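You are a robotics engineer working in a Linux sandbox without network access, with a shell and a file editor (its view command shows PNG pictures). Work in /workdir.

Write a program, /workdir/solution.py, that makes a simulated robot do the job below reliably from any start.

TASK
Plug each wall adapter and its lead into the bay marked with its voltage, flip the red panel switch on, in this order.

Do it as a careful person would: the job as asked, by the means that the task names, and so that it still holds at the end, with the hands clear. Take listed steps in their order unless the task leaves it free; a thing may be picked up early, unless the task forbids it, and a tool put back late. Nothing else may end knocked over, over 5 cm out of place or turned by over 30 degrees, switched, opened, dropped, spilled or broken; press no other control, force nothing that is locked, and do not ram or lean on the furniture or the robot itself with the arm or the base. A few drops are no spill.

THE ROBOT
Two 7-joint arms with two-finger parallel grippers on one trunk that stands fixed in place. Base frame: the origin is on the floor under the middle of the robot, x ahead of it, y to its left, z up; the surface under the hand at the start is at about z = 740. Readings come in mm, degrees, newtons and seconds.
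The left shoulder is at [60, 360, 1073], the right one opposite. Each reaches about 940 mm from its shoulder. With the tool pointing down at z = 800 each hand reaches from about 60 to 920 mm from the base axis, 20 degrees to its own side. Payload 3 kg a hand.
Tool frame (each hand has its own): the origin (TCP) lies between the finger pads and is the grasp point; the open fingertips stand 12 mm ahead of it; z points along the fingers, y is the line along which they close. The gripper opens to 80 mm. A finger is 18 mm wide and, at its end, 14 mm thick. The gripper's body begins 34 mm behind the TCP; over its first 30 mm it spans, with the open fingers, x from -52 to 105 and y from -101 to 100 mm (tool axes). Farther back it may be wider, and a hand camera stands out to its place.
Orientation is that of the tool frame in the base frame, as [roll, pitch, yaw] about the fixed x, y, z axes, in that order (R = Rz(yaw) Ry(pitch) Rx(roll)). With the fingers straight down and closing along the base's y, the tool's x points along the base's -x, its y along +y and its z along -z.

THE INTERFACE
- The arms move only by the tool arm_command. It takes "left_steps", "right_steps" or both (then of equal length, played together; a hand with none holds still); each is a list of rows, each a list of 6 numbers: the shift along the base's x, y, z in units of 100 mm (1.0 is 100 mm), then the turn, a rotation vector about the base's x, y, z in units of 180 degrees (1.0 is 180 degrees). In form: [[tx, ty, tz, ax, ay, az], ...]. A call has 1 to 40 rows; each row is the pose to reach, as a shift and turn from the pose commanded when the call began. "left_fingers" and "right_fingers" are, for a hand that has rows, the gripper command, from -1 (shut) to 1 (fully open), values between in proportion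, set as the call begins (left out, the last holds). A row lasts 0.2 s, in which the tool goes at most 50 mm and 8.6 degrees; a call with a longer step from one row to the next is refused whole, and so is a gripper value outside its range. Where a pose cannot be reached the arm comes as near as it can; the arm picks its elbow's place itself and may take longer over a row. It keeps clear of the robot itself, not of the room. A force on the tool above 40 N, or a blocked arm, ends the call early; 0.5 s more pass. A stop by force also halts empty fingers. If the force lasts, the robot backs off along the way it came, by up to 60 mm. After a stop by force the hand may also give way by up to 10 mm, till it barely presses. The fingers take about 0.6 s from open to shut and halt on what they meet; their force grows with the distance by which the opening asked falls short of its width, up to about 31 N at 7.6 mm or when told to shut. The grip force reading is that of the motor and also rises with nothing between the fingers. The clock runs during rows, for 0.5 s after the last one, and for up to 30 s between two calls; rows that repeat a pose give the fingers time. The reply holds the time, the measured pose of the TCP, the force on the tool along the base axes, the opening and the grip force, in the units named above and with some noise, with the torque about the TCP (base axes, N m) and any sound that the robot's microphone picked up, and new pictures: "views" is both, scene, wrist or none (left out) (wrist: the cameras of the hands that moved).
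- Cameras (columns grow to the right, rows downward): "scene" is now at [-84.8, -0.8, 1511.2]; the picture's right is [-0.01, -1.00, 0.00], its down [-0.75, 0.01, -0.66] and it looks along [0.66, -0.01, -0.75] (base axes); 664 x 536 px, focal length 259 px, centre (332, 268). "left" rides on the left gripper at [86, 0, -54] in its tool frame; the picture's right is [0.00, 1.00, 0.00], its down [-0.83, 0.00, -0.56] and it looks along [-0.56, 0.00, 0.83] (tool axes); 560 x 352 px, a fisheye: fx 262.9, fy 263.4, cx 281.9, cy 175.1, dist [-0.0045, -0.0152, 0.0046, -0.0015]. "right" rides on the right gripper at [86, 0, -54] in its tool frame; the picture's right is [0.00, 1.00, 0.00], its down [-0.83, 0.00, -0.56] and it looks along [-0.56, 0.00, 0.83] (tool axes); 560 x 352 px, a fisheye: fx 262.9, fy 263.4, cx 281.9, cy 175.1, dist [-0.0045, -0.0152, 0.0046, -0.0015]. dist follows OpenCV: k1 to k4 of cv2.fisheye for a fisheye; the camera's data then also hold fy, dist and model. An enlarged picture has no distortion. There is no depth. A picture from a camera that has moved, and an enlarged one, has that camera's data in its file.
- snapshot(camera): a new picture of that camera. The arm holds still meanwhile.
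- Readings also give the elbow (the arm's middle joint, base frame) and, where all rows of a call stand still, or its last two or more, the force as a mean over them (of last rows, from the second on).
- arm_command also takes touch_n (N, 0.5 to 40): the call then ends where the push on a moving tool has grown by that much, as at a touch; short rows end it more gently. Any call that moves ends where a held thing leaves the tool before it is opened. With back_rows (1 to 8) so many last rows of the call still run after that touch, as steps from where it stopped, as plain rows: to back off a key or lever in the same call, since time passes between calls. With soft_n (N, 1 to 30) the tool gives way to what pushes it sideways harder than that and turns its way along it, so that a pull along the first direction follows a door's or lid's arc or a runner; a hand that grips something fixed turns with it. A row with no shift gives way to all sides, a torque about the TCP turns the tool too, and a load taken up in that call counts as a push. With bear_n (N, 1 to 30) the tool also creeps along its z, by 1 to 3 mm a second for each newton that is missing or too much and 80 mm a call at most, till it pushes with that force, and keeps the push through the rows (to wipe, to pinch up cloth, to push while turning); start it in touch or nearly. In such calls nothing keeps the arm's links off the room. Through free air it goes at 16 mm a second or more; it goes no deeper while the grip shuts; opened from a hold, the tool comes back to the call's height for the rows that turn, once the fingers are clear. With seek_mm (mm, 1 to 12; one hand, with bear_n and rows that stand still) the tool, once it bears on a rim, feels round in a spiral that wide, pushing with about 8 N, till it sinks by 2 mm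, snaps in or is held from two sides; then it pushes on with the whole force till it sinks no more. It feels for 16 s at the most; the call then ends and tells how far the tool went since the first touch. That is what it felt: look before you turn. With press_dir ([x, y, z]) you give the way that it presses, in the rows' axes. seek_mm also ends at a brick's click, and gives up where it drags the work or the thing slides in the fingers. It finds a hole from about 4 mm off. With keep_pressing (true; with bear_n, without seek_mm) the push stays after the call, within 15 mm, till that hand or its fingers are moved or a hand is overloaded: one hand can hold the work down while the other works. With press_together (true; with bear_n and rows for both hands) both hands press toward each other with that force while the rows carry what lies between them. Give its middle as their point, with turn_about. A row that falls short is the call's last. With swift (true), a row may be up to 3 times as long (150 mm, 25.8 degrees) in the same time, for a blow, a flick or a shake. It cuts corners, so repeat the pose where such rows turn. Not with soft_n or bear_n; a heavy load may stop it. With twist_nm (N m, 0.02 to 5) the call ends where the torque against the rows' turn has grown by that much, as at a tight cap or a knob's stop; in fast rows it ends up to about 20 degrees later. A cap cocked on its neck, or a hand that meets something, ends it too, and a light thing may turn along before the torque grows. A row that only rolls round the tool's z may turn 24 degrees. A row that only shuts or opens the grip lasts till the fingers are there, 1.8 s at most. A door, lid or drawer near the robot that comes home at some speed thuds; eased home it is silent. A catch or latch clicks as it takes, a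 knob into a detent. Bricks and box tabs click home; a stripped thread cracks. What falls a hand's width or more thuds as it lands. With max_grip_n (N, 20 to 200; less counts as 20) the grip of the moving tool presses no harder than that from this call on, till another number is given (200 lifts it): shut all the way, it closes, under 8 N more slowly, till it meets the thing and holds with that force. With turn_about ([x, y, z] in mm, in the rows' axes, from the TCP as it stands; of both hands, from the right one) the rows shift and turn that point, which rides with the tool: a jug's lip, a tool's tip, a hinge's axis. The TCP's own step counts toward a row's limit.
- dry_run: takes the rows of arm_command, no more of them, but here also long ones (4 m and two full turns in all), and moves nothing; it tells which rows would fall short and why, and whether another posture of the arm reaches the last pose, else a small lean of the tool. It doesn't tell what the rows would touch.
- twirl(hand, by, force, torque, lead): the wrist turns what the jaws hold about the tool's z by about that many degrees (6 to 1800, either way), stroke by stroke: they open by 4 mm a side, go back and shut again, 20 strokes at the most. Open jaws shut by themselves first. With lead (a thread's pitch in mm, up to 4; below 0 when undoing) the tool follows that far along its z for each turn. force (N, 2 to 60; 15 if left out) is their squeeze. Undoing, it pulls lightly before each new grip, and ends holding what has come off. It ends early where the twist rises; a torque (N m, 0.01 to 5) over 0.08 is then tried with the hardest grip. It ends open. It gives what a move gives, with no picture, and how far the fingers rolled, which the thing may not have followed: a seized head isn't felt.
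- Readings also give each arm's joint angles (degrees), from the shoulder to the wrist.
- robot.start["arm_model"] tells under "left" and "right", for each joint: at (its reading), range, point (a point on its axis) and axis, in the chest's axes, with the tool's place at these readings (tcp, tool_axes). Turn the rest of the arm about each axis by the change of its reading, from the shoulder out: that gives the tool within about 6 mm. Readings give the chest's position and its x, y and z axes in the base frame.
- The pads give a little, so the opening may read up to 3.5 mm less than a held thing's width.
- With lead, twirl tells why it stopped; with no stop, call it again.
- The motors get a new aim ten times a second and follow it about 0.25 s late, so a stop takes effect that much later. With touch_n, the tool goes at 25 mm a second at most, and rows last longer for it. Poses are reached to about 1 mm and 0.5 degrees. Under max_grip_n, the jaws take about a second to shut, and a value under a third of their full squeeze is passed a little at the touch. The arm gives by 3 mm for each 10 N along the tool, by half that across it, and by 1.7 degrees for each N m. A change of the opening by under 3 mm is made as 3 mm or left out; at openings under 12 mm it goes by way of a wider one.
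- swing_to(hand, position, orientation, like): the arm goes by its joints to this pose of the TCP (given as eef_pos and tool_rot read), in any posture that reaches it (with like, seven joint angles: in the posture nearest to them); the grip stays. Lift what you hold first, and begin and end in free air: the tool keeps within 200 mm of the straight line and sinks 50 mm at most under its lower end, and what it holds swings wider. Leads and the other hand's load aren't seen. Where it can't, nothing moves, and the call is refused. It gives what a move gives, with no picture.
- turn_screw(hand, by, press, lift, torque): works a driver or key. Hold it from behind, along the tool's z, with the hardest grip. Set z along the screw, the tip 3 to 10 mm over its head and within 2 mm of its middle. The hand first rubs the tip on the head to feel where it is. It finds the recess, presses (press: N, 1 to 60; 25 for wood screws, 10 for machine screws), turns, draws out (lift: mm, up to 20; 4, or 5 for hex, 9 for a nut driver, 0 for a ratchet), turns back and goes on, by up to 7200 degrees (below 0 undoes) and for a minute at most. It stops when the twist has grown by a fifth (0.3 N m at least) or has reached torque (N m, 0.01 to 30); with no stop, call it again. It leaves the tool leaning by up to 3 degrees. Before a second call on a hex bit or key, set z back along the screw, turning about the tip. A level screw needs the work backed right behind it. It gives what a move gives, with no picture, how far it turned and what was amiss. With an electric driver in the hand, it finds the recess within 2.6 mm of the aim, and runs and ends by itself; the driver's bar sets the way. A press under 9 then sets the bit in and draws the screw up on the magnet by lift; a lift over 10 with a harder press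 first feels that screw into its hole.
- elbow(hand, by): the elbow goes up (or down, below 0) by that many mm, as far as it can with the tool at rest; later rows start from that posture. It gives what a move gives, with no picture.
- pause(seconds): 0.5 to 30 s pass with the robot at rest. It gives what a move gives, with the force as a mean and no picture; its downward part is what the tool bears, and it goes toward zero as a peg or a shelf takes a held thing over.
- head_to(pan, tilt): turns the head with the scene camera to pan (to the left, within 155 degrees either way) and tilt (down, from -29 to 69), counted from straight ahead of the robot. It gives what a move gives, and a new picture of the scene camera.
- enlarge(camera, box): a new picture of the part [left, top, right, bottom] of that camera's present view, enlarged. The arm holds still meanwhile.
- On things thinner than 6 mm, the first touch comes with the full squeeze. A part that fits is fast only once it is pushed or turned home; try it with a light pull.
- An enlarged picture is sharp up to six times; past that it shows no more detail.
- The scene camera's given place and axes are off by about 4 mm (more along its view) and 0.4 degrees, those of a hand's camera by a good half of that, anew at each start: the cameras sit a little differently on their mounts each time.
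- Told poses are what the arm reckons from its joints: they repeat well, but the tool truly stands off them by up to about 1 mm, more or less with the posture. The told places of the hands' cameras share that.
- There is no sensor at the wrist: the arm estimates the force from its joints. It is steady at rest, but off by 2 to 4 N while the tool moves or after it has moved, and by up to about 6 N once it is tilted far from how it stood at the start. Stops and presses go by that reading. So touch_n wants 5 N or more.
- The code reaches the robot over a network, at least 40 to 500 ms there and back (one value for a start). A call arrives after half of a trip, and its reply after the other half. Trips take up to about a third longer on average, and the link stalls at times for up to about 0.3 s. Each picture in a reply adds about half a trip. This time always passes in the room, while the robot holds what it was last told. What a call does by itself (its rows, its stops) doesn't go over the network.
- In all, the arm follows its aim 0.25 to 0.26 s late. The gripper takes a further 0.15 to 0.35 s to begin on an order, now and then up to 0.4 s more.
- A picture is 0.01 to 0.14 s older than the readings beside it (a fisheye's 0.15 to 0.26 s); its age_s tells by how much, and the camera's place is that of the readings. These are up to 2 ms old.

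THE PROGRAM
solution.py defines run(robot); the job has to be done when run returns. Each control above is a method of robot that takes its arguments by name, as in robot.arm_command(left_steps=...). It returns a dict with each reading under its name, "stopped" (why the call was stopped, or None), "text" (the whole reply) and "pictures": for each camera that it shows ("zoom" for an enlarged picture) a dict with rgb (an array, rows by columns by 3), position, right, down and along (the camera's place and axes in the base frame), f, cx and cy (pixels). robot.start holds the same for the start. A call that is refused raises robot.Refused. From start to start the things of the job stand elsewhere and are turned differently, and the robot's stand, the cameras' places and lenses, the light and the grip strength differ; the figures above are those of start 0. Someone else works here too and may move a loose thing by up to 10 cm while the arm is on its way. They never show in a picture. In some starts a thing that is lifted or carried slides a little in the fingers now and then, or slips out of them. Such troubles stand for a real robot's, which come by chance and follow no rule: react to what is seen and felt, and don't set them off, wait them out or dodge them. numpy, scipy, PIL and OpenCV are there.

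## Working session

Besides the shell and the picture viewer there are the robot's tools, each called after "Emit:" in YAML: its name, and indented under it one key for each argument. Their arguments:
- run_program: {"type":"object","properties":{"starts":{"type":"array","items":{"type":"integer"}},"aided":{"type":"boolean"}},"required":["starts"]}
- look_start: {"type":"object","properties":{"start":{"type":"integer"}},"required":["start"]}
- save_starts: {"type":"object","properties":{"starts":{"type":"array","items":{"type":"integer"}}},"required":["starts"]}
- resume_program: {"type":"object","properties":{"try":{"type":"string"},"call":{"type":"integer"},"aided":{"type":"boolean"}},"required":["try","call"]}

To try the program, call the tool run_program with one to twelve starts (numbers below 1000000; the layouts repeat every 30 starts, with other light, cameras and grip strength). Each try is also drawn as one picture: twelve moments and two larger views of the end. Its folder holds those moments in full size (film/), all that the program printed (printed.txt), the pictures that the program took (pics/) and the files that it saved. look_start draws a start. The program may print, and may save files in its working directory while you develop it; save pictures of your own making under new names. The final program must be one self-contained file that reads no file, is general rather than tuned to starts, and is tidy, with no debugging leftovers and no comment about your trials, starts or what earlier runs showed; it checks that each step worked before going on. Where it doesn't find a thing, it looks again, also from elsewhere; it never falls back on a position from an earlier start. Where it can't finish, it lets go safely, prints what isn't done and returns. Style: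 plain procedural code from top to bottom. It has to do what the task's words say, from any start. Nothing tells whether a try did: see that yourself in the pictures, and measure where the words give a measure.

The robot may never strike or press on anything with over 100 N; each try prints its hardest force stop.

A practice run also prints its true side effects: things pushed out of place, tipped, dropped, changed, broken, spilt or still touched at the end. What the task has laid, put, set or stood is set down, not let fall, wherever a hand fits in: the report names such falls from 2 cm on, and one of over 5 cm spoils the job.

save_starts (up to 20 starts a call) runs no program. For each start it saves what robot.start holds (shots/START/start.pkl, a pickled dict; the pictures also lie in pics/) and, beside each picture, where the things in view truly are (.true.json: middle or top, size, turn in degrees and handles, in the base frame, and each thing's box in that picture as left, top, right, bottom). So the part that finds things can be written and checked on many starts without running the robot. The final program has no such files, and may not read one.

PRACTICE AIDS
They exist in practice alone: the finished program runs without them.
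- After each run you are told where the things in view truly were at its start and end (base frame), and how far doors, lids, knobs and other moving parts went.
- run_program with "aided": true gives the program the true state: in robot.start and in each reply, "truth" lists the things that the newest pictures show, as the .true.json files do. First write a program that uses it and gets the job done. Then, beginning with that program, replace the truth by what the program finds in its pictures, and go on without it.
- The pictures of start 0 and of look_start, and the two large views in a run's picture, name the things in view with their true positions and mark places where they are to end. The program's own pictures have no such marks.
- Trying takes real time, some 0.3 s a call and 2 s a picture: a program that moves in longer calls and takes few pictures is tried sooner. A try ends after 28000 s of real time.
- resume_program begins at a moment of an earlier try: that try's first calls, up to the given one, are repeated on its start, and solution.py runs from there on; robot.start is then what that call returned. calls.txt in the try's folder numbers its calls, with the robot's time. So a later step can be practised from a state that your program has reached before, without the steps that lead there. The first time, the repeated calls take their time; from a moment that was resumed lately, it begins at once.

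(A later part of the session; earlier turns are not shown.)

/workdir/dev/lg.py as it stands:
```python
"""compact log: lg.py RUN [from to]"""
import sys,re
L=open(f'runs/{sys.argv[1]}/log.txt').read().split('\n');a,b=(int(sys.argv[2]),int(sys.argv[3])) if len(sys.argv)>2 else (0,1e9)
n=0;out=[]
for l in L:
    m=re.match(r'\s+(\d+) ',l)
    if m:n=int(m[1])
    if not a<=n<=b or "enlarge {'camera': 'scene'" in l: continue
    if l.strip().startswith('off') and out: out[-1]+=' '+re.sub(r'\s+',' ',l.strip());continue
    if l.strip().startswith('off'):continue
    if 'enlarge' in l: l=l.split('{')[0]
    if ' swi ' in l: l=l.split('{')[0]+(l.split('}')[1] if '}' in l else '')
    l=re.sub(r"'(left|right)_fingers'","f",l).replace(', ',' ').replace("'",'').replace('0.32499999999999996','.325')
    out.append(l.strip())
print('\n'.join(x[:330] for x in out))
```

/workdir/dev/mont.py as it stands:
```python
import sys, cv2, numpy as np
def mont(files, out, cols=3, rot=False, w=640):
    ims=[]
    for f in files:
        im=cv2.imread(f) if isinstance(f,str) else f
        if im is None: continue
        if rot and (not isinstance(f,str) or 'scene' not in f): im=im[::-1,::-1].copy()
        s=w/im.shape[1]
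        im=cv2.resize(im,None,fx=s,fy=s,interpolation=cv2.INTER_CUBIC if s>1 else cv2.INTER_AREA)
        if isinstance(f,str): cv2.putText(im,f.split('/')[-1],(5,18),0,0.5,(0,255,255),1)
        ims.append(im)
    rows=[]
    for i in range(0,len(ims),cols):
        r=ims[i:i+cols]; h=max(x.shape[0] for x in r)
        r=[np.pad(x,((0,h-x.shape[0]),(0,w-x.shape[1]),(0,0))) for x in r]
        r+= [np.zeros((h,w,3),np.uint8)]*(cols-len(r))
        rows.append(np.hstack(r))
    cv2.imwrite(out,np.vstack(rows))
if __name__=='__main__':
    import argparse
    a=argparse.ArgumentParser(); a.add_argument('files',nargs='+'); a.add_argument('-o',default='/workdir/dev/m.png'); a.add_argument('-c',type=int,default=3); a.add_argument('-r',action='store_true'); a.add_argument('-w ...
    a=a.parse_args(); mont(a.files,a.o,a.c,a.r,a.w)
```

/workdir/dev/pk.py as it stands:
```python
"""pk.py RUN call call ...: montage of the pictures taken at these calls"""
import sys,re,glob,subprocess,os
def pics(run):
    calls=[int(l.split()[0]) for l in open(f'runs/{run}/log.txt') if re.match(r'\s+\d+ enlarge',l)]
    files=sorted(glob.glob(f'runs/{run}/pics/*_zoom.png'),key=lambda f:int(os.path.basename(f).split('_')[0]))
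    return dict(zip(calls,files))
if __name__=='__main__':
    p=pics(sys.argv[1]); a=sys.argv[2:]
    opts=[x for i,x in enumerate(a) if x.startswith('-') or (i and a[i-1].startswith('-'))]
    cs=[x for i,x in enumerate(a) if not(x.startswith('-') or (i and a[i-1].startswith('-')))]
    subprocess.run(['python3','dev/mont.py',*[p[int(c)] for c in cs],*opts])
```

```bash
cd /workdir && python3 dev/lg.py 009_start15 | cut -c1-260 | head -150
```

```text
CAL ((656.1 -184.5 0.0 y0.2 l-0.0 r0.0) array([ 0.   -0.31 -1.18  0.56 -0.    0.  ]))
3 t4 swi l (-109.5 440.1 934.9 y-180.0 l-19.9 r-0.0) F [1.4 -0.1 0.2] w 79.9 q [12 0 -1 149 -18 12 27]
4 t6 arm l (-110.6 440.0 880.3 y-180.0 l-19.9 r0.1) F [0.4 -1.5 0.5] w 79.9 q [13 8 -5 148 -31 3 39] off [-0.6 -0. 0.3] 0.1 rest 2
5 enlarge
6 t7 arm l (-111.3 439.8 934.5 y-180.0 l-19.8 r0.1) F [1.6 -1.3 0.1] w 79.9 q [10 0 0 150 -17 11 27] off [-0.7 -0.2 -0.5] 0.1 rest 0
7 t12 swi l (-160.1 440.3 935.4 y0.1 l44.9 r-0.1) F [1.9 -1.7 -0.3] w 79.9 q [-91 61 94 160 -126 56 -86]
8 t14 arm l (-159.5 439.4 849.3 y0.2 l44.9 r-0.1) F [1.5 -2.0 1.2] w 79.9 q [-80 62 77 156 -143 57 -77] off [ 0.5 -0.6 -0.7] 0.2 rest 2
9 enlarge
CAL ((642.1 -187.7 0.0 y-0.1 l-0.0 r0.0) array([-1.09 -1.32 -1.66 -0.31  0.11 -0.04]))
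10 t16 arm l (-148.3 441.5 934.5 y0.5 l44.8 r-0.1) F [1.4 -2.2 -0.6] w 79.9 q [-91 60 94 159 -126 55 -86] off [-0.4 -0.2 -0.5] 0.1 rest 0
11 t18 swi l (-23.5 588.0 1039.8 y0.2 l14.8 r-0.3) F [-0.4 -1.0 0.6] w 79.9 q [-82 84 107 123 -85 90 -137]
12 t20 swi r (-109.9 139.8 934.9 y179.8 l-20.2 r0.0) F [0.4 0.6 1.1] w 79.9 q [32 11 0 131 -28 23 58]
13 t21 arm r (-110.0 139.6 880.3 y-179.6 l-19.6 r0.0) F [-0.8 0.7 1.3] w 79.9 q [33 18 -1 130 -34 17 62] off [ 0. -0.4 0.3] 0.6 rest 2
14 enlarge
15 t23 arm r (-110.7 139.7 934.6 y-179.6 l-19.6 r0.0) F [0.3 1.2 1.1] w 79.9 q [31 11 1 131 -27 23 56] off [-0.7 0.1 -0.4] 0.0 rest 0
16 t27 swi r (-160.1 140.1 935.2 y0.0 l44.8 r-0.1) F [1.0 -0.8 -0.2] w 79.9 q [-42 34 83 140 -107 54 -63]
17 t29 arm r (-160.5 140.5 849.3 y0.4 l45.4 r-0.2) F [0.5 1.3 1.5] w 79.9 q [-28 42 67 138 -121 58 -54] off [-0.5 0.5 -0.7] 0.5 rest 2
18 enlarge
CAL ((644.3 -187.5 0.0 y-0.2 l-0.0 r0.0) array([ 2.01  1.07 -3.7   0.05  0.04 -0.2 ]))
19 t31 arm r (-149.5 142.3 935.3 y0.8 l45.3 r-0.1) F [-0.5 1.1 1.0] w 79.9 q [-42 33 83 140 -108 53 -62] off [ 0. -0.2 0.3] 0.1 rest 0
20 t33 swi r (-23.8 -212.8 1040.0 y0.2 l15.0 r0.3) F [0.8 0.5 0.1] w 79.9 q [-82 84 107 123 -85 89 -137]
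SURVEY A19(-124.1 197.4 -5) A15(-102.9 54.6 -24) A12(-97.1 330.1 -1) A9(-104.3 567.3 15) A5(-144.3 441.7 -8) P19(-109.9 139.8 -4) P15(-107.6 -4.4 -24) P12(-80.3 273.6 -1) P9(-70.6 518.4 16) P5(-134.4 383.7 -8)
JOB (A19 (False,)) for 15
23 t40 swi l (-134.5 197.8 934.7 y-5.5 l29.9 r0.1) F [0.9 -1.1 0.3] w 79.9 q [-39 58 86 131 -99 66 -85]
24 t41 arm l (-134.3 198.3 820.6 y-5.5 l30.0 r0.1) F [1.3 -1.4 0.4] w 52.9 q [-31 64 71 129 -113 62 -78] {f: .325} off [-0.2 -0. 0.2] 0.1 rest 1
25 enlarge
26 t43 arm l (-132.5 199.3 792.8 y-5.0 l30.0 r0.1) F [1.4 0.2 0.3] w 52.9 q [-29 66 67 127 -116 61 -75] off [0.4 0.4 0.4] 0.2 rest 0
27 t46 arm l (-133.0 199.3 759.2 y-5.0 l30.0 r0.1) F [0.4 -0.8 1.1] w 52.9 q [-26 68 64 125 -120 61 -74] {touch_n: 9} off [-0.1 0.4 0.8] 0.2 rest 1
28 t47 arm l (-133.0 199.0 759.2 y-5.0 l30.0 r0.2) F [0.3 -0.9 4.0] w 41.9 q [-26 68 64 125 -120 61 -74] {f: -1.0}
29 enlarge
TAKEN A19 (-122.8 197.7 754.0 y-5.2 l-0.0 r0.0) grip (-11.6 -0.5 4.9 y0.1 l29.9 r0.2) was (-123.0 197.9 754.0 y-5.1 l-0.0 r0.0) true [-121.5  198.5  754. ] yaw -96.0 tilt 90
SPOT (-170.0 270.0 754.0 y0.0 l-0.0 r0.0)
30 t51 arm l (-181.8 270.3 796.5 y0.3 l29.8 r-0.0) F [0.3 -1.0 -0.8] w 41.9 q [-40 60 70 142 -118 62 -67] off [-0.3 0.7 0.3] 0.2 rest 1
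31 t53 arm l (-181.2 270.3 762.9 y0.3 l29.8 r-0.0) F [1.5 0.2 0.9] w 41.9 q [-37 63 65 139 -123 62 -65] {touch_n: 8} [stopped in row 4 (left hand): TOUCH] off [0.3 0.7 3. ] 0.2 rest 0
32 t54 arm l (-181.2 270.4 762.9 y0.3 l29.8 r-0.0) F [1.6 0.1 0.7] w 52.9 q [-37 63 65 139 -123 62 -65] {f: .325}
33 t56 arm l (-181.7 270.3 934.3 y0.3 l29.8 r-0.0) F [1.2 -1.4 0.0] w 52.9 q [-55 54 94 145 -97 64 -79] off [-0.5 -0.1 -0.7] 0.0 rest 0
34 t58 swi l (-23.5 587.7 1040.0 y0.2 l14.9 r-0.2) F [0.9 -0.2 0.0] w 52.9 q [-89 59 99 124 -68 68 -141]
SURVEY A19(-170.4 266.3 -0) A15(-102.9 54.6 -24) A12(-96.9 329.9 -1) A9(-104.2 567.2 15) A5(-144.2 441.5 -8) P19(-110.0 139.8 -6) P15(-107.5 -4.3 -25) P12(-80.2 274.4 -2) P9(-70.6 518.2 16) P5(-134.2 383.5 -7)
JOB (A15 (True,)) for 15
37 t65 swi r (-112.8 59.0 935.3 y-23.5 l30.2 r0.1) F [-1.1 -0.7 1.4] w 79.9 q [-52 67 93 136 -100 85 -68]
38 t66 arm r (-111.2 58.4 820.2 y-23.9 l29.9 r0.1) F [-0.2 -0.6 0.8] w 52.9 q [-46 71 77 134 -113 80 -62] {f: .325} off [ 0.9 -0.3 -0.2] 0.2 rest 1
39 enlarge
40 t68 arm r (-110.1 58.3 791.9 y-24.0 l29.9 r0.1) F [-1.2 1.4 1.5] w 52.9 q [-44 72 73 133 -116 78 -60] off [ 0.9 -0.1 -0.5] 0.4 rest 0
41 t71 arm r (-110.1 58.0 758.0 y-23.9 l29.8 r0.1) F [0.3 0.5 3.0] w 52.9 q [-42 74 69 131 -120 77 -59] {touch_n: 9} off [ 0.9 -0.4 -0.4] 0.3 rest 1
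42 t73 arm r (-110.1 58.0 758.0 y-23.9 l29.8 r0.2) F [0.0 0.6 3.0] w 41.9 q [-42 74 69 131 -120 77 -59] {f: -1.0}
43 enlarge
TAKEN A15 (-101.7 54.6 754.0 y-23.5 l-0.0 r0.0) grip (-9.2 -0.4 3.9 y-0.4 l29.7 r0.1) was (-101.9 54.4 754.0 y-23.6 l-0.0 r0.0) true [-102.4   55.2  754. ] yaw -114.0 tilt 90
44 t77 arm r (-83.0 224.5 794.2 y-0.5 l29.4 r-0.2) F [1.0 -0.4 0.3] w 41.9 q [-22 79 73 113 -117 72 -80] off [ 0.7 -0. -0.8] 0.5 rest 1
45 enlarge
HOLD A15 (-74.0 224.7 790.3 y-0.2 l-0.2 r-0.3) grip (-9.2 -0.4 3.9 y-0.4 l29.5 r0.1) true [-74.9 224.3 790. ] yaw -91.0 tilt 90
INJECT [ 1.  -2.3]
46 t80 arm r (-63.1 223.3 786.3 y-0.5 l29.4 r-0.2) F [-0.5 -0.4 1.0] w 41.9 q [-21 80 71 110 -117 70 -82] off [ 0.7 -0.3 0.2] 0.4 rest 3
47 t81 arm r (-64.1 223.5 786.0 y-0.3 l29.4 r0.4) F [0.0 -1.1 -0.2] w 41.9 q [-22 80 71 110 -118 70 -82] off [-0.3 -0.1 -0.1] 0.4 rest 2
48 t83 arm r (-54.5 224.5 784.7 y-0.1 l29.2 r0.4) F [-0.2 2.5 -3.4] w 41.9 q [-21 81 71 108 -118 70 -84] {touch_n: 11} off [-1.2 1. -1.4] 0.6 rest 0
49 t85 arm r (-38.8 225.3 784.7 y-0.3 l29.0 r0.2) F [-15.1 -4.2 2.2] w 41.9 q [-20 81 71 105 -117 69 -85] {touch_n: 38} [heard: snap] off [-6.1 0.7 0. ] 0.4 rest 0
50 t86 pau r (-38.7 225.3 784.6 y-0.3 l29.0 r0.2) F [-14.7 -3.7 2.0] w 41.9 q [-20 81 71 105 -117 69 -85] {seconds: 0.5}
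51 t88 arm r (-38.8 225.2 784.3 y-0.2 l29.4 r0.3) F [7.1 3.1 0.1] w 41.9 q [-20 81 71 105 -117 68 -85] {touch_n: 38} off [ 2.9 -0.1 -0.3] 0.4 rest 0
52 t89 arm r (-38.7 225.1 784.3 y-0.1 l29.5 r0.2) F [0.1 -0.6 1.8] w 52.9 q [-20 81 71 105 -117 68 -85] {f: .325}
53 t91 arm r (-38.4 225.4 934.3 y-0.1 l29.4 r0.2) F [0.5 0.8 0.9] w 52.9 q [-25 72 84 109 -104 76 -91] off [ 0.3 0.3 -0.7] 0.1 rest 0
54 t94 swi r (-23.6 -212.7 1039.6 y0.2 l15.2 r-0.2) F [1.0 1.8 1.0] w 52.9 q [-86 71 103 124 -77 78 -138]
SURVEY A19(-170.4 266.3 -0) A15*(-30.8 0.1 0) A12(-97.0 330.0 -1) A9(-104.3 567.3 15) A5(-144.2 441.6 -8) P19(-109.9 139.9 -6) P15(-109.2 -3.7 -45) P12(-80.2 274.5 -1) P9(-70.6 518.4 15) P5(-134.4 383.6 -7)
JOB (P15 (True,)) for 15
57 t100 swi r (-113.5 -0.2 934.8 y-44.9 l25.1 r-0.1) F [-0.9 -0.4 0.4] w 52.9 q [-58 58 92 135 -87 83 -56]
58 t102 arm r (-112.7 0.8 817.7 y-44.6 l24.8 r0.2) F [-1.2 0.1 0.6] w 17.8 q [-50 63 75 134 -100 77 -49] {f: -0.55} off [ 0.4 0.6 -0.1] 0.3 rest 1
59 enlarge
60 t103 arm r (-111.7 0.6 789.8 y-44.2 l24.8 r-0.0) F [-0.2 1.6 1.4] w 17.8 q [-47 65 71 132 -103 75 -48] off [0.1 0.6 0. ] 0.3 rest 0
61 t106 arm r (-110.9 0.5 756.2 y-44.2 l24.8 r0.1) F [-0.3 -0.1 1.8] w 17.8 q [-45 67 67 131 -107 74 -46] {touch_n: 9} off [0.9 0.5 0.4] 0.4 rest 1
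62 t108 arm r (-110.9 0.5 756.2 y-44.2 l24.8 r0.1) F [-0.2 -0.1 1.9] w 10.0 q [-45 67 67 131 -107 74 -46] {f: -1.0}
63 enlarge
TAKEN P15 (-107.7 -2.9 745.6 y-45.5 l-0.0 r0.0) grip (-4.8 -0.5 10.5 y1.3 l24.7 r0.0) was (-107.9 -3.9 745.6 y-44.5 l-0.0 r0.0) true [-108.2   -2.8  747. ] yaw -134.0 tilt 90
64 t112 arm r (-76.7 172.5 793.4 y1.5 l24.6 r0.4) F [0.4 1.8 0.8] w 9.7 q [-29 72 69 117 -110 63 -85] off [ 0.6 -0.1 0.2] 0.5 rest 1
65 enlarge
HOLD P15 (-71.3 172.8 782.9 y1.8 l-0.2 r0.3) grip (-5.9 -0.2 10.5 y-0.2 l24.7 r0.0) true [-71.7 173.3 782. ] yaw -88.0 tilt 94
66 t115 arm r (-33.0 173.3 790.6 y-0.0 l24.5 r0.3) F [-0.7 1.6 0.4] w 9.7 q [-26 74 68 109 -108 62 -89] off [0.4 0.5 0.1] 0.4 rest 3
67 t116 arm r (-33.3 172.5 790.5 y-0.2 l24.8 r-0.1) F [-0.3 0.9 0.1] w 9.7 q [-26 74 68 109 -108 63 -89] off [ 0.1 -0.3 0. ] 0.2 rest 2
68 t118 arm r (-24.4 173.2 790.3 y-0.1 l24.6 r-0.0) F [-5.0 2.4 0.3] w 9.7 q [-26 74 68 108 -108 62 -90] {touch_n: 11} off [-1.5 0.4 -0.2] 0.1 rest 0
69 t119 arm r (-18.0 173.5 790.2 y-0.2 l24.5 r-0.1) F [-6.6 1.6 -0.1] w 9.7 q [-25 74 68 106 -107 62 -91] {touch_n: 38} [heard: snap] off [-3.1 0.3 -0.1] 0.2 rest 0
70 t120 pau r (-17.6 173.5 790.3 y-0.3 l24.5 r-0.2) F [-8.3 -1.0 1.1] w 9.7 q [-25 74 68 106 -107 62 -91] {seconds: 0.5}
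71 t121 arm r (-18.1 173.3 790.2 y-0.2 l25.0 r-0.1) F [6.6 3.8 -0.3] w 9.7 q [-25 74 68 107 -108 62 -90] {touch_n: 38} off [ 2.5 -0.2 -0.1] 0.5 rest 0
72 t123 arm r (-18.0 173.3 790.2 y-0.1 l25.0 r-0.1) F [0.3 1.3 1.1] w 17.6 q [-25 74 68 107 -108 62 -90] {f: -0.55}
73 t125 arm r (-18.4 173.3 934.9 y-0.2 l24.9 r-0.1) F [-0.3 -0.5 1.3] w 17.6 q [-31 65 81 110 -94 69 -97] off [-0.4 -0. -0.1] 0.1 rest 0
74 t128 swi r (-23.8 -212.5 1039.3 y-0.0 l15.2 r0.0) F [0.3 1.0 1.2] w 17.6 q [-88 62 100 124 -71 70 -140]
SURVEY A19(-170.4 266.4 -0) A15*(-30.8 0.1 0) A12(-96.9 330.1 -1) A9(-104.2 567.3 15) A5(-144.1 441.6 -8) P19(-110.0 139.9 -6) P15*(-13.8 0.1 -1) P12(-80.2 274.4 -1) P9(-70.5 518.4 16) P5(-134.3 383.6 -7)
JOB (A19 (True,)) for 19
77 t134 swi l (-180.1 266.6 934.9 y0.0 l30.1 r-0.0) F [1.6 -1.0 0.6] w 52.9 q [-55 41 93 145 -92 53 -78]
78 t136 arm l (-180.7 266.7 820.6 y-0.4 l30.0 r-0.0) F [0.8 -1.6 0.1] w 52.9 q [-38 48 69 141 -111 53 -65] {f: .325} off [-0.3 0.3 0.2] 0.2 rest 1
79 enlarge
80 t137 arm l (-182.7 265.8 792.1 y-0.4 l30.0 r-0.0) F [0.3 -0.9 0.6] w 52.9 q [-34 50 65 140 -116 53 -62] off [-1.2 -0.6 -0.3] 0.4 rest 0
81 t140 arm l (-181.4 266.2 758.8 y-0.4 l30.0 r-0.0) F [0.6 -1.8 0.8] w 52.9 q [-31 55 60 138 -121 54 -60] {touch_n: 9} off [ 0.1 -0.2 0.4] 0.4 rest 1
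82 t146 arm l (-181.1 266.4 758.3 y-0.4 l30.0 r-0.0) F [0.7 -1.8 -0.1] w 43.5 q [-31 55 60 138 -121 54 -60] {f: -1.0}
!! the adapter for bay 1 from the switch: the fingers shut to 43.5 mm
83 t147 arm l (-182.3 266.4 758.1 y-0.4 l30.0 r-0.0) F [0.8 -1.6 0.6] w 53.5 q [-31 55 60 138 -121 54 -60] {f: .325}
84 t148 arm l (-182.8 266.0 935.2 y-0.6 l29.9 r-0.1) F [0.7 -0.6 0.3] w 53.5 q [-56 40 93 145 -92 52 -78] off [-0.5 -0.4 0.2] 0.3 rest 0
85 t152 swi l (-22.8 586.4 1039.6 y0.0 l14.9 r0.0) F [0.8 -1.0 -0.3] w 53.5 q [-82 84 107 123 -85 89 -137]
SURVEY A19(-170.6 265.6 0) A15*(-31.2 0.1 0) A12(-96.9 330.0 -1) A9(-104.2 567.2 15) A5(-144.2 441.5 -8) P19(-111.8 139.8 -6) P15*(-13.4 0.1 -1) P12(-80.1 273.7 -2) P9(-70.6 518.4 15) P5(-134.2 383.5 -8)
JOB (A19 (True,)) for 19
88 t157 swi l (-180.5 264.9 934.9 y0.3 l29.9 r-0.1) F [0.4 -1.1 0.9] w 53.5 q [-55 40 93 144 -92 53 -77]
89 t160 arm l (-180.8 266.3 820.7 y0.4 l30.0 r-0.1) F [0.1 -1.1 0.5] w 53.5 q [-37 47 69 141 -111 52 -64] {f: .325} off [-0.3 0.7 0.3] 0.1 rest 1
90 enlarge
91 t161 arm l (-182.1 266.2 792.7 y0.4 l30.0 r0.0) F [1.8 -0.2 1.1] w 53.5 q [-33 49 64 140 -115 53 -62] off [-0.5 0.6 0.3] 0.1 rest 0
92 t164 arm l (-181.5 266.5 759.2 y0.4 l30.0 r-0.1) F [-0.2 -0.2 0.1] w 53.5 q [-30 54 60 138 -120 54 -59] {touch_n: 9} off [0.1 0.9 0.8] 0.2 rest 1
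93 t170 arm l (-181.0 266.5 758.5 y0.6 l30.0 r-0.1) F [0.5 0.3 -0.3] w 43.2 q [-30 54 59 138 -120 54 -59] {f: -1.0}
!! the adapter for bay 1 from the switch: the fingers shut to 43.2 mm
94 t171 arm l (-181.0 266.5 758.5 y0.6 l30.0 r-0.1) F [0.2 0.6 0.6] w 53.2 q [-30 54 59 138 -120 54 -59] {f: .325}
95 t173 arm l (-181.8 268.0 935.2 y0.6 l29.9 r-0.1) F [0.3 -1.0 0.0] w 53.2 q [-56 38 93 145 -91 51 -77] off [-0.8 1.5 0.2] 0.1 rest 0
96 t175 swi l (-23.7 588.3 1040.2 y-0.1 l14.9 r-0.0) F [0.8 0.2 -0.5] w 53.2 q [-82 84 107 123 -85 90 -137]
SURVEY A19(-169.6 265.7 1) A15*(-31.2 0.1 -0) A12(-97.0 330.0 -1) A9(-104.2 567.3 15) A5(-144.2 441.6 -8) P19(-109.9 139.7 -7) P15*(-13.4 0.1 -1) P12(-80.1 273.6 -3) P9(-70.6 518.3 16) P5(-134.3 383.6 -8)
JOB (A19 (True,)) for 19
99 t181 swi l (-179.2 265.9 935.5 y0.8 l30.1 r0.1) F [1.2 0.3 0.9] w 53.2 q [-55 40 93 144 -91 53 -77]
100 t182 arm l (-179.7 265.6 819.4 y0.8 l30.0 r0.1) F [0.4 -0.5 2.2] w 53.2 q [-36 47 69 141 -110 53 -64] {f: .325} off [-0.2 0. -1. ] 0.2 rest 1
101 enlarge
102 t184 arm l (-180.7 265.7 791.5 y1.3 l30.0 r0.1) F [0.2 -0.1 0.3] w 53.2 q [-33 49 64 139 -114 53 -61] off [-0.3 0. -0.9] 0.1 rest 0
103 t187 arm l (-180.8 265.7 758.3 y1.3 l30.0 r0.1) F [0.2 0.2 1.9] w 53.2 q [-29 54 59 137 -119 54 -59] {touch_n: 9} off [-0.4 0. -0.1] 0.1 rest 1
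104 t193 arm l (-180.6 265.7 757.8 y1.3 l30.0 r0.1) F [0.3 0.0 0.4] w 43.2 q [-29 54 59 137 -119 54 -59] {f: -1.0}
!! the adapter for bay 1 from the switch: the fingers shut to 43.2 mm
105 t194 arm l (-180.6 265.7 757.9 y1.3 l30.0 r0.1) F [-0.2 0.0 1.3] w 53.2 q [-29 54 59 137 -119 54 -59] {f: .325}
106 t196 arm l (-181.3 265.5 934.5 y1.3 l30.0 r0.1) F [0.3 -1.6 1.0] w 53.2 q [-55 39 93 144 -91 52 -77] off [-0.7 -0.2 -0.5] 0.0 rest 0
107 t199 swi l (-23.2 587.0 1039.4 y0.0 l15.2 r0.1) F [0.0 -1.1 0.5] w 53.2 q [-82 84 107 124 -85 89 -137]
SURVEY A19(-168.5 265.2 2) A15*(-31.2 0.1 0) A12(-97.1 330.0 -1) A9(-104.3 567.3 15) A5(-144.3 441.6 -8) P19(-111.8 139.9 -6) P15*(-13.4 0.1 -1) P12(-80.1 273.6 -3) P9(-70.7 518.3 17) P5(-134.4 383.6 -7)
LIMIT
!! Not done: the adapter for bay 1 from the switch isnt plugged in
!! Not done: the adapter for bay 3 from the switch isnt plugged in
!! Not done: the adapter for bay 4 from the switch isnt plugged in
!! Not done: the adapter for bay 5 from the switch isnt plugged in
!! Not done: the plug for bay 1 from the switch isnt plugged in
!! Not done: the plug for bay 3 from the switch isnt plugged in
!! Not done: the plug for bay 4 from the switch isnt plugged in
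!! Not done: the plug for bay 5 from the switch isnt plugged in
!! Not done: the switch isnt on
```

```bash
cd /workdir && grep -n "def prepare_hand" -A28 src_v1/c_act.py; grep -n "def park" -A12 src_v1/c_act.py; ls runs | tail -12; ls runs/009_start15; nproc; free -g
```

```text
141:def prepare_hand(robot, world, hand):
142-    """Turn the hand round, camera toward the panel. Views from before and after tell how the camera sits."""
143-    view = camera(robot.start["pictures"][hand], told_pose({"reply": robot.start}, hand))
144-    world[hand] = {"view": view, "frame": world["scene"]["frame"], "mount": np.zeros(6)}
145-    side = SIDE[hand]
146-    for y in MIDDLE_Y + side * np.array([150, 90, 200]):
147-        holes = grid([0], y + np.array([-150, 0, 150]), HOLE_Z + np.array([-25, 30]))
148-        turning = [pose(-130, y, TABLE + 210, side * yaw) for yaw in (10, 90, 170)]
149-        if abs(yaw_of(where(world, hand))) < 90:
150-            travel(robot, world, hand, turning[0])
151-            move(robot, world, hand, *turning[1:])
152-        travel(robot, world, hand, pose(-110, y, TABLE + 140, 180, -20))
153-        pictures = [enlarge(robot, world, hand, holes)]
154-        move(robot, world, hand, *turning[:0:-1])
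155-        move(robot, world, hand, pose(-160, y, TABLE + 110, 0, 45))
156-        pictures.append(enlarge(robot, world, hand, holes))
157-        found = calibrate(pictures, world[hand]["frame"])
158-        if found:
159-            world[hand].update(found)
160-            return park(robot, world, hand)
161-    raise Trouble(f"the {hand} hand's camera didn't find the sockets")
162-
163-
164-def take_stock(world, cams):
165-    """Add what the pictures show of the things that aren't found yet: first in their sockets, then on the mat."""
166-    things = world["things"]
167-    for key in KEYS:
168-        if key in things:
169-            continue
84:def park(robot, world, hand):
85-    """Take the hand up and aside, out of the scene camera's way."""
86-    travel(robot, world, hand, pose(-100, MIDDLE_Y + 370 * SIDE[hand], TABLE + 310, 0, 25))
87-
88-
89-def enlarge(robot, world, name, points):
90-    """An enlarged picture of these points, from the scene camera or from a hand's."""
91-    view = dict(world[name]["view"])
92-    carrier = told_pose(world, name) if name in HANDS else np.eye(4)
93-    view["T"] = inv(world[name]["frame"]) @ carrier @ view["T"] @ nudge(world[name]["mount"])
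94-    size = np.array(view["rgb"].shape[1::-1])
95-    pixels = np.clip(project(view, points), 0, size)
96-    half = np.maximum(np.ptp(pixels, axis=0) / 2, 45)
007_start7
008_start0
008_start1
008_start3
009_start0
009_start13
009_start15
009_start16
009_start2
009_start4
009_start5
009_start8
calls.txt
film
film.png
log.txt
pics
printed.txt
solution.py
states.pkl
2
               total        used        free      shared  buff/cache   available
Mem:               3           0           3           0           0           3
Swap:              0           0           0
```

```bash
cd /workdir && python3 dev/pk.py 009_start15 79 90 -c 2 -w 700
```

```text
(no output)
```

View /workdir/dev/m.png

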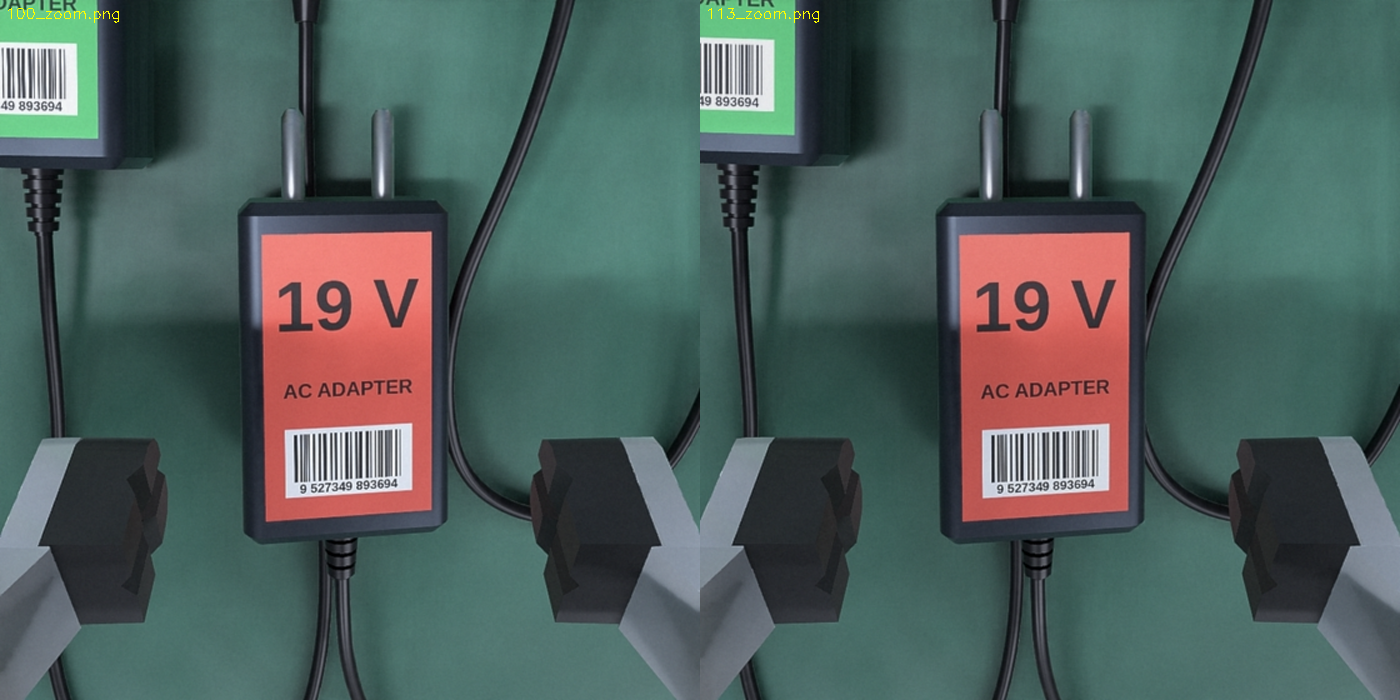

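```bash
cd /workdir && python3 dev/lg.py 009_start4 21 200 | sed -E 's/ q \[[^]]*\]//' | cut -c1-230 | head -130
```

```text
SURVEY A19(-105.2 235.5 -9) A15(-109.9 35.9 -29) A12(-117.3 347.3 -4) A9(-116.9 603.8 -11) A5(-187.1 451.0 -0) P19(-96.5 177.4 -9) P15(-121.2 -21.7 -29) P12(-103.6 290.2 -5) P9(-108.0 545.1 -13) P5(-169.6 394.9 -0)
JOB (P12 (False,)) for 12
23 t38 swi r (-109.0 290.7 935.0 y-4.5 l24.9 r-0.3) F [-2.1 -0.5 0.1] w 80.1
24 t40 arm r (-109.6 290.0 817.4 y-4.9 l25.1 r0.4) F [-2.0 -1.2 0.0] w 17.6 {f: -0.55} off [-0.5 -0.6 -0.4] 0.4 rest 1
25 enlarge
26 t41 arm r (-108.2 290.3 789.2 y-6.0 l25.1 r0.4) F [-1.5 -0.3 -0.5] w 17.6 off [ 0.3 -0.5 -0.6] 0.4 rest 0
27 t44 arm r (-108.3 290.6 755.8 y-5.9 l25.1 r0.4) F [-1.5 -0.7 -1.2] w 17.6 {touch_n: 9} off [ 0.2 -0.2 0. ] 0.4 rest 1
28 t45 arm r (-108.3 290.5 755.8 y-5.9 l25.1 r0.4) F [-1.8 -1.1 -1.2] w 9.9 {f: -1.0}
29 enlarge
TAKEN P12 (-102.9 289.9 745.6 y-5.4 l-0.0 r0.0) grip (-5.6 -0.1 9.9 y-0.4 l25.3 r0.4) was (-103.0 290.3 745.6 y-5.6 l-0.0 r0.0) true [-103.1  290.   746. ] yaw -96.0 tilt 90
SPOT (-150.0 288.0 745.6 y0.0 l-0.0 r0.0)
30 t48 arm r (-155.8 287.6 793.2 y-0.6 l25.4 r0.6) F [-0.5 -2.4 -0.5] w 9.9 off [-0.1 -0.3 0.4] 0.2 rest 1
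31 t50 arm r (-155.4 287.4 756.6 y-0.6 l25.4 r0.6) F [-0.8 -0.4 -1.1] w 9.9 {touch_n: 8} off [ 0.3 -0.5 0.1] 0.2 rest 0
32 t52 arm r (-155.8 287.6 756.8 y-0.6 l25.4 r0.6) F [-0.8 -0.4 -1.2] w 17.8 {f: -0.55}
33 t53 arm r (-155.6 286.9 934.3 y-0.6 l25.5 r0.8) F [-1.9 -1.1 0.1] w 17.8 off [ 0.2 -0.7 -0.7] 0.2 rest 0
34 t56 swi r (-25.9 -113.4 1040.0 y-0.3 l15.0 r0.1) F [-0.9 0.0 -1.0] w 17.8
SURVEY A19(-105.2 235.5 -9) A15(-109.9 35.9 -29) A12(-117.1 347.3 -4) A9(-116.7 603.8 -11) A5(-187.0 451.0 -0) P19(-96.6 177.3 -9) P15(-119.7 -22.6 -27) P12(-150.1 286.4 3) P9(-109.5 545.2 -11) P5(-169.5 394.9 0)
JOB (A12 (True,)) for 12
37 t61 swi l (-127.4 347.5 934.8 y-4.0 l30.0 r-0.1) F [-1.5 -0.4 1.6] w 80.1
38 t63 arm l (-127.2 348.5 820.8 y-4.0 l30.0 r-0.1) F [-1.6 -0.1 0.1] w 53.0 {f: .325} off [-0.1 0.5 0.4] 0.1 rest 1
39 enlarge
40 t64 arm l (-127.0 348.2 792.8 y-4.0 l30.0 r-0.1) F [-0.6 0.1 1.0] w 53.0 off [-0. 0.3 0.4] 0.1 rest 0
41 t67 arm l (-126.7 348.6 758.8 y-4.0 l30.0 r-0.1) F [-1.2 -0.6 1.3] w 53.0 {touch_n: 9} off [0.3 0.7 0.4] 0.1 rest 1
42 t69 arm l (-126.7 348.5 759.0 y-4.0 l30.0 r-0.1) F [-1.8 -0.8 1.4] w 41.8 {f: -1.0}
43 enlarge
TAKEN A12 (-117.3 347.8 754.0 y-3.9 l-0.0 r0.0) grip (-9.9 0.6 4.7 y-0.1 l30.1 r-0.1) was (-117.0 347.2 754.0 y-3.9 l-0.0 r0.0) true [-117.4  347.6  754. ] yaw -94.0 tilt 90
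44 t72 arm l (-84.4 338.5 795.8 y-0.7 l29.9 r0.2) F [-1.0 -0.4 0.1] w 41.8 off [-0.1 1. -0.2] 0.5 rest 1
45 enlarge
HOLD A12 (-75.1 338.7 790.8 y-0.3 l-0.2 r0.3) grip (-9.8 0.6 4.8 y-0.1 l30.2 r-0.1) true [-75.4 338.5 791. ] yaw -91.0 tilt 90
INJECT [2.  1.5]
46 t74 arm l (-63.6 336.4 783.6 y0.1 l30.3 r-0.2) F [0.5 -0.5 -0.5] w 41.8 off [0.7 0.8 0.3] 0.2 rest 3
47 t76 arm l (-64.6 335.1 782.7 y-0.5 l30.3 r0.1) F [0.2 -0.1 0.2] w 41.8 off [-0.3 -0.5 -0.6] 0.3 rest 2
48 t77 arm l (-57.9 335.0 782.9 y-0.3 l30.0 r0.1) F [-7.9 1.3 -1.9] w 41.8 {touch_n: 11} off [-4.1 -0.6 -0.4] 0.3 rest 0
49 t81 arm l (-44.6 337.5 784.2 y-1.3 l30.5 r0.0) F [-0.9 0.5 -0.5] w 41.8 {bear_n: 12 seek_mm: 5 press_dir: [0.9999982468623183 0.00187250428301948 0.0]} [the left tool went since the first touch: [13.2 2.6 1.3] stopped in row 10
50 t82 arm l (-39.3 337.3 784.7 y-1.0 l30.2 r-0.0) F [-17.7 3.2 2.9] w 41.8 {touch_n: 38} [heard: snap] off [-6. -0.2 0.5] 0.4 rest 0
51 t83 pau l (-39.3 337.3 784.7 y-1.0 l30.2 r-0.0) F [-17.4 2.9 2.5] w 41.8 {seconds: 0.5}
52 t84 arm l (-39.3 337.3 784.7 y-1.0 l30.3 r-0.0) F [5.5 -3.6 0.4] w 41.8 {touch_n: 38} off [3. 0. 0.] 0.1 rest 0
53 t86 arm l (-39.3 337.3 784.7 y-1.0 l30.2 r0.0) F [-1.0 -1.0 1.0] w 52.8 {f: .325}
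54 t88 arm l (-39.0 337.3 934.6 y-1.0 l30.1 r0.0) F [-0.7 -1.3 -0.2] w 52.8 off [ 0.3 -0. -0.4] 0.1 rest 0
55 t90 swi l (-24.2 686.5 1040.0 y-0.2 l15.3 r0.1) F [0.1 -1.1 0.8] w 52.8
SURVEY A19(-105.2 235.4 -9) A15(-109.9 35.9 -29) A12*(-30.1 0.6 -1) A9(-116.8 603.7 -11) A5(-187.1 451.0 -0) P19(-96.6 177.3 -9) P15(-121.2 -21.7 -29) P12(-149.5 284.1 9) P9(-109.5 545.2 -10) P5(-169.6 394.8 -1)
JOB (P12 (True,)) for 12
58 t96 swi r (-155.0 283.6 934.5 y9.1 l25.1 r0.1) F [-2.0 -1.9 0.4] w 17.8
59 t97 arm r (-154.7 282.6 818.0 y9.1 l25.0 r-0.0) F [-0.1 -0.2 1.5] w 17.8 {f: -0.55} off [ 0.2 -0.7 0.2] 0.0 rest 1
60 enlarge
61 t98 arm r (-154.0 283.4 789.7 y7.2 l24.9 r0.0) F [0.2 -0.8 -0.1] w 17.8 off [ 0. -0.6 -0.1] 0.1 rest 0
62 t100 arm r (-154.1 284.0 775.3 y7.3 l24.9 r0.0) F [-0.2 -0.4 0.6] w 17.8 {touch_n: 9} [stopped in row 1 (right hand): TOUCH] off [-0.1 0. 19.5] 0.1 rest 1
!! the plug for bay 3 from the switch: the fingers met something on the way down
63 t101 arm r (-154.1 283.3 775.6 y7.3 l24.9 r0.0) F [-0.3 0.1 0.2] w 17.8 {f: -0.55}
64 t103 arm r (-153.5 283.2 935.8 y7.2 l24.9 r0.1) F [0.0 -1.5 0.0] w 17.8 off [ 0.6 -0.1 0.8] 0.1 rest 0
65 t105 swi r (-25.9 -113.5 1040.0 y0.1 l15.0 r-0.0) F [-0.8 -0.3 -0.5] w 17.8
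SURVEY A19(-105.1 235.3 -8) A15(-109.9 35.9 -29) A12*(-29.9 0.6 -1) A9(-116.7 603.8 -11) A5(-187.0 451.0 -0) P19(-94.7 177.0 -8) P15(-121.2 -21.8 -29) P12(-149.4 284.2 9) P9(-109.9 545.3 -10) P5(-169.5 395.0 -1)
JOB (P12 (True,)) for 12
68 t110 swi r (-154.6 283.7 935.3 y8.8 l25.0 r-0.0) F [-0.7 0.1 -1.2] w 17.8
69 t112 arm r (-155.0 283.4 817.6 y9.3 l24.9 r-0.0) F [-1.6 0.0 -1.8] w 17.8 {f: -0.55} off [-0.2 0.1 -0.2] 0.3 rest 1
70 enlarge
71 t113 arm r (-154.4 282.9 789.4 y7.8 l24.9 r0.0) F [-1.7 -0.9 -1.5] w 17.8 off [-0.6 -0.6 -0.4] 0.5 rest 0
72 t116 arm r (-153.8 282.9 755.4 y7.8 l24.9 r0.0) F [-0.6 -0.3 -1.1] w 17.8 {touch_n: 9} off [-0. -0.6 -0.4] 0.5 rest 1
73 t117 arm r (-153.8 282.8 755.4 y7.8 l24.9 r0.0) F [-0.6 -0.4 -1.1] w 9.9 {f: -1.0}
74 enlarge
TAKEN P12 (-149.0 283.8 745.6 y7.8 l-0.0 r0.0) grip (-4.8 -0.3 9.8 y0.0 l25.0 r-0.0) was (-148.3 284.1 745.6 y7.4 l-0.0 r0.0) true [-149.1  283.2  746. ] yaw -81.0 tilt 91
75 t120 arm r (-78.3 283.7 792.0 y0.5 l25.2 r-0.0) F [0.1 0.1 -0.9] w 9.9 off [-1. -1. -0.4] 0.5 rest 1
76 enlarge
HOLD P12 (-72.1 284.5 782.2 y-5.1 l0.3 r0.0) grip (-5.0 -1.2 9.8 y5.6 l25.0 r-0.0) true [-72.1 283.9 782. ] yaw -89.0 tilt 91
77 t123 arm r (-32.8 283.1 789.4 y6.1 l24.9 r-0.2) F [-0.6 -0.2 0.4] w 9.9 off [-0.3 -0.7 -0.4] 0.4 rest 3
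78 t124 arm r (-32.9 284.1 789.5 y5.4 l24.9 r0.4) F [-0.4 -0.4 0.5] w 9.9 off [-0.4 0.3 -0.3] 0.4 rest 2
79 t126 arm r (-24.5 283.6 789.5 y5.3 l25.0 r0.2) F [-8.0 -3.9 0.1] w 9.9 {touch_n: 11} off [-2.5 -0.1 -0.3] 0.3 rest 0
80 t127 arm r (-20.3 282.7 789.0 y5.3 l24.8 r0.1) F [-18.3 -9.5 2.1] w 9.9 {touch_n: 38} off [-6.3 -0.9 -0.5] 0.2 rest 0
81 t128 pau r (-20.3 282.7 789.0 y5.3 l24.8 r0.1) F [-18.0 -9.4 1.7] w 9.9 {seconds: 0.5}
82 t129 arm r (-22.7 282.4 789.2 y5.2 l24.9 r0.0) F [0.6 -1.5 -0.2] w 9.9 {touch_n: 38} off [ 0.6 -0.3 0.2] 0.2 rest 0
83 t131 arm r (-23.4 283.2 789.0 y5.2 l24.8 r0.0) F [-1.0 -0.4 0.0] w 17.8 {f: -0.55}
84 t132 arm r (-23.5 282.8 934.5 y5.2 l24.8 r0.0) F [-1.6 -0.7 -0.7] w 17.8 off [-0.1 -0.4 -0.5] 0.0 rest 0
!! the plug for bay 3 from the switch: it stopped 2.3 mm short
85 t133 arm r (-23.8 283.5 935.6 y5.2 l24.8 r0.0) F [-2.0 -0.6 -0.4] w 17.8 {f: -0.55}
86 t134 arm r (-23.9 283.7 965.6 y5.2 l24.8 r0.0) F [-1.3 -0.6 -0.5] w 17.8 off [-0.1 0.2 0. ] 0.0 rest 0
87 t137 swi r (-25.1 -113.7 1039.9 y-0.1 l14.9 r0.0) F [-1.2 -0.8 -2.2] w 17.8
SURVEY A19(-105.0 235.1 -8) A15(-109.9 35.9 -29) A12*(-30.1 0.6 -1) A9(-116.9 603.7 -11) A5(-187.2 451.0 -0) P19(-96.5 177.3 -9) P15(-121.2 -21.7 -29) P12(-21.1 283.4 2) P9(-110.0 545.3 -10) P5(-169.7 394.9 -0)
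JOB (L12 (False,)) for 12
90 t143 swi r (-149.8 283.8 935.0 y-0.1 l25.1 r-0.1) F [-2.0 0.2 -1.3] w 17.8
91 t144 arm r (-150.1 283.2 894.8 y0.0 l24.9 r0.3) F [-1.1 -1.2 -1.0] w 79.6 {f: 1.0} off [-0.1 -0.3 -0.2] 0.3 rest 1
92 enlarge
93 t147 arm r (-153.0 284.3 786.6 y-5.6 l-0.0 r0.1) F [-0.8 -2.0 -0.7] w 14.3 {f: -0.65} off [-0.5 -0.5 -0.3] 0.3 rest 0
94 t150 arm r (-152.7 284.6 753.0 y-5.6 l0.1 r0.2) F [-1.7 -1.2 2.0] w 14.3 {touch_n: 8} off [-0.2 -0.2 0.1] 0.3 rest 0
95 t151 arm r (-152.7 284.6 753.0 y-5.6 l0.1 r0.2) F [-1.7 -1.2 2.1] w 1.8 {f: -1.0}
96 t157 arm r (-282.5 284.3 757.3 y0.2 l0.1 r0.2) F [-0.3 -0.9 -1.2] w 1.8 {touch_n: 12} off [-0.1 -0.5 0.4] 0.3 rest 0
97 t158 arm r (-282.5 284.2 757.3 y0.2 l0.1 r0.2) F [-0.4 -0.8 -1.2] w 13.9 {f: -0.65}
98 t160 arm r (-282.5 283.3 934.8 y0.2 l0.1 r0.3) F [0.1 -0.7 -0.4] w 13.9 off [-0. -0.9 -0.2] 0.1 rest 0
99 t163 swi r (-25.3 -112.1 1039.7 y-0.3 l14.7 r0.2) F [-2.7 -0.8 -0.5] w 13.9
SURVEY A19(-105.0 235.1 -8) A15(-109.9 35.9 -29) A12*(-30.1 0.6 -1) A9(-116.8 603.8 -11) A5(-187.1 451.0 -0) P19(-94.7 177.0 -9) P15(-121.2 -21.7 -29) P12(-180.5 283.1 -17) P9(-109.8 545.2 -10) P5(-169.6 394.9 -1)
JOB (L12 (False,)) for 12
102 t170 swi r (-290.7 283.0 935.1 y-0.3 l25.0 r0.2) F [-1.6 -0.2 -1.3] w 13.9
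103 t171 arm r (-290.4 283.3 894.8 y0.4 l25.0 r-0.3) F [-0.5 -0.7 0.9] w 79.9 {f: 1.0} off [ 0.1 0.2 -0.2] 0.4 rest 1
104 enlarge
105 t174 arm r (-215.6 295.5 787.0 y-17.2 l-0.0 r-0.0) F [-1.2 -0.7 -1.2] w 13.9 {f: -0.65} off [-0.4 0.4 0.1] 0.4 rest 0
106 t177 arm r (-215.5 294.9 752.9 y-17.2 l0.1 r0.1) F [0.2 -1.1 -0.3] w 13.9 {touch_n: 8} off [-0.2 -0.2 0. ] 0.4 rest 0
107 t178 arm r (-215.5 294.9 753.0 y-17.2 l0.1 r0.1) F [0.2 -1.0 -0.2] w 1.8 {f: -1.0}
108 t180 arm r (-255.0 294.8 756.7 y0.1 l-0.1 r0.1) F [-0.4 -1.3 -0.5] w 1.8 {touch_n: 12} off [ 0.3 -0.2 -0.2] 0.2 rest 0
109 t182 arm r (-254.9 294.8 756.7 y0.1 l-0.1 r0.1) F [-0.4 -1.4 -0.4] w 13.6 {f: -0.65}
110 t184 arm r (-254.7 294.6 935.0 y0.1 l-0.1 r0.1) F [-1.0 -0.8 1.0] w 13.6 off [ 0.2 -0.2 0. ] 0.0 rest 0
111 t186 swi r (-24.8 -112.0 1040.3 y-0.1 l15.0 r0.1) F [-0.9 0.0 -0.1] w 13.6
SURVEY A19(-105.0 235.1 -8) A15(-109.9 35.9 -29) A12*(-30.0 0.6 -1) A9(-116.8 603.8 -11) A5(-187.1 451.0 -0) P19(-96.5 177.3 -9) P15(-121.2 -21.7 -30) P12(-217.7 292.8 0) P9(-109.5 545.2 -10) P5(-169.5 394.9 -1)
JOB (L12 (False,)) for 12
114 t193 swi r (-327.3 292.7 934.9 y-0.1 l24.8 r-0.1) F [-1.4 -1.0 -0.4] w 13.6
115 t195 arm r (-328.1 292.8 895.2 y0.0 l25.3 r0.1) F [-1.6 -0.1 0.0] w 80.1 {f: 1.0} off [-0.4 -0. 0.2] 0.3 rest 1
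116 enlarge
117 t197 arm r (-255.4 295.0 786.9 y-5.0 l0.4 r-0.0) F [-1.2 -1.3 -1.1] w 14.1 {f: -0.65} off [-1.1 -0. 0. ] 0.4 rest 0
118 t200 arm r (-254.6 294.7 753.2 y-5.0 l0.5 r0.1) F [0.4 -1.9 -0.7] w 14.1 {touch_n: 8} off [-0.3 -0.3 0.3] 0.5 rest 0
119 t201 arm r (-254.5 294.7 753.2 y-5.0 l-0.0 r-0.0) F [0.5 -1.5 -0.5] w 1.5 {f: -1.0}
120 t204 arm r (-294.9 294.9 757.2 y0.3 l0.4 r0.2) F [-0.1 -0.4 -0.6] w 1.5 {touch_n: 12} off [-0.6 -0.2 0.3] 0.5 rest 0
121 t204 arm r (-294.8 294.9 757.2 y0.3 l0.3 r0.2) F [-0.1 -0.4 -0.5] w 13.6 {f: -0.65}
122 t206 arm r (-295.0 294.6 935.1 y0.3 l0.6 r0.5) F [-1.9 -1.1 -0.8] w 13.6 off [-0.2 -0.3 0.1] 0.4 rest 0
123 t209 swi r (-24.9 -112.9 1040.1 y-0.2 l14.9 r0.1) F [-1.5 0.3 -1.4] w 13.6
SURVEY A19(-105.0 235.1 -8) A15(-109.9 35.9 -29) A12*(-30.1 0.6 -1) A9(-116.8 603.7 -11) A5(-187.1 451.0 -0) P19(-96.6 177.4 -9) P15(-121.2 -21.7 -29) P12(-257.0 291.8 -2) P9(-109.5 545.2 -10) P5(-169.6 394.9 -1)
LIMIT
!! Not done: the adapter for bay 1 from the switch isnt plugged in
!! Not done: the adapter for bay 2 from the switch isnt plugged in
!! Not done: the adapter for bay 4 from the switch isnt plugged in
!! Not done: the adapter for bay 5 from the switch isnt plugged in
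!! Not done: the plug for bay 1 from the switch isnt plugged in
!! Not done: the plug for bay 2 from the switch isnt plugged in
!! Not done: the plug for bay 3 from the switch isnt plugged in
!! Not done: the plug for bay 4 from the switch isnt plugged in
!! Not done: the plug for bay 5 from the switch isnt plugged in
!! Not done: the switch isnt on
```

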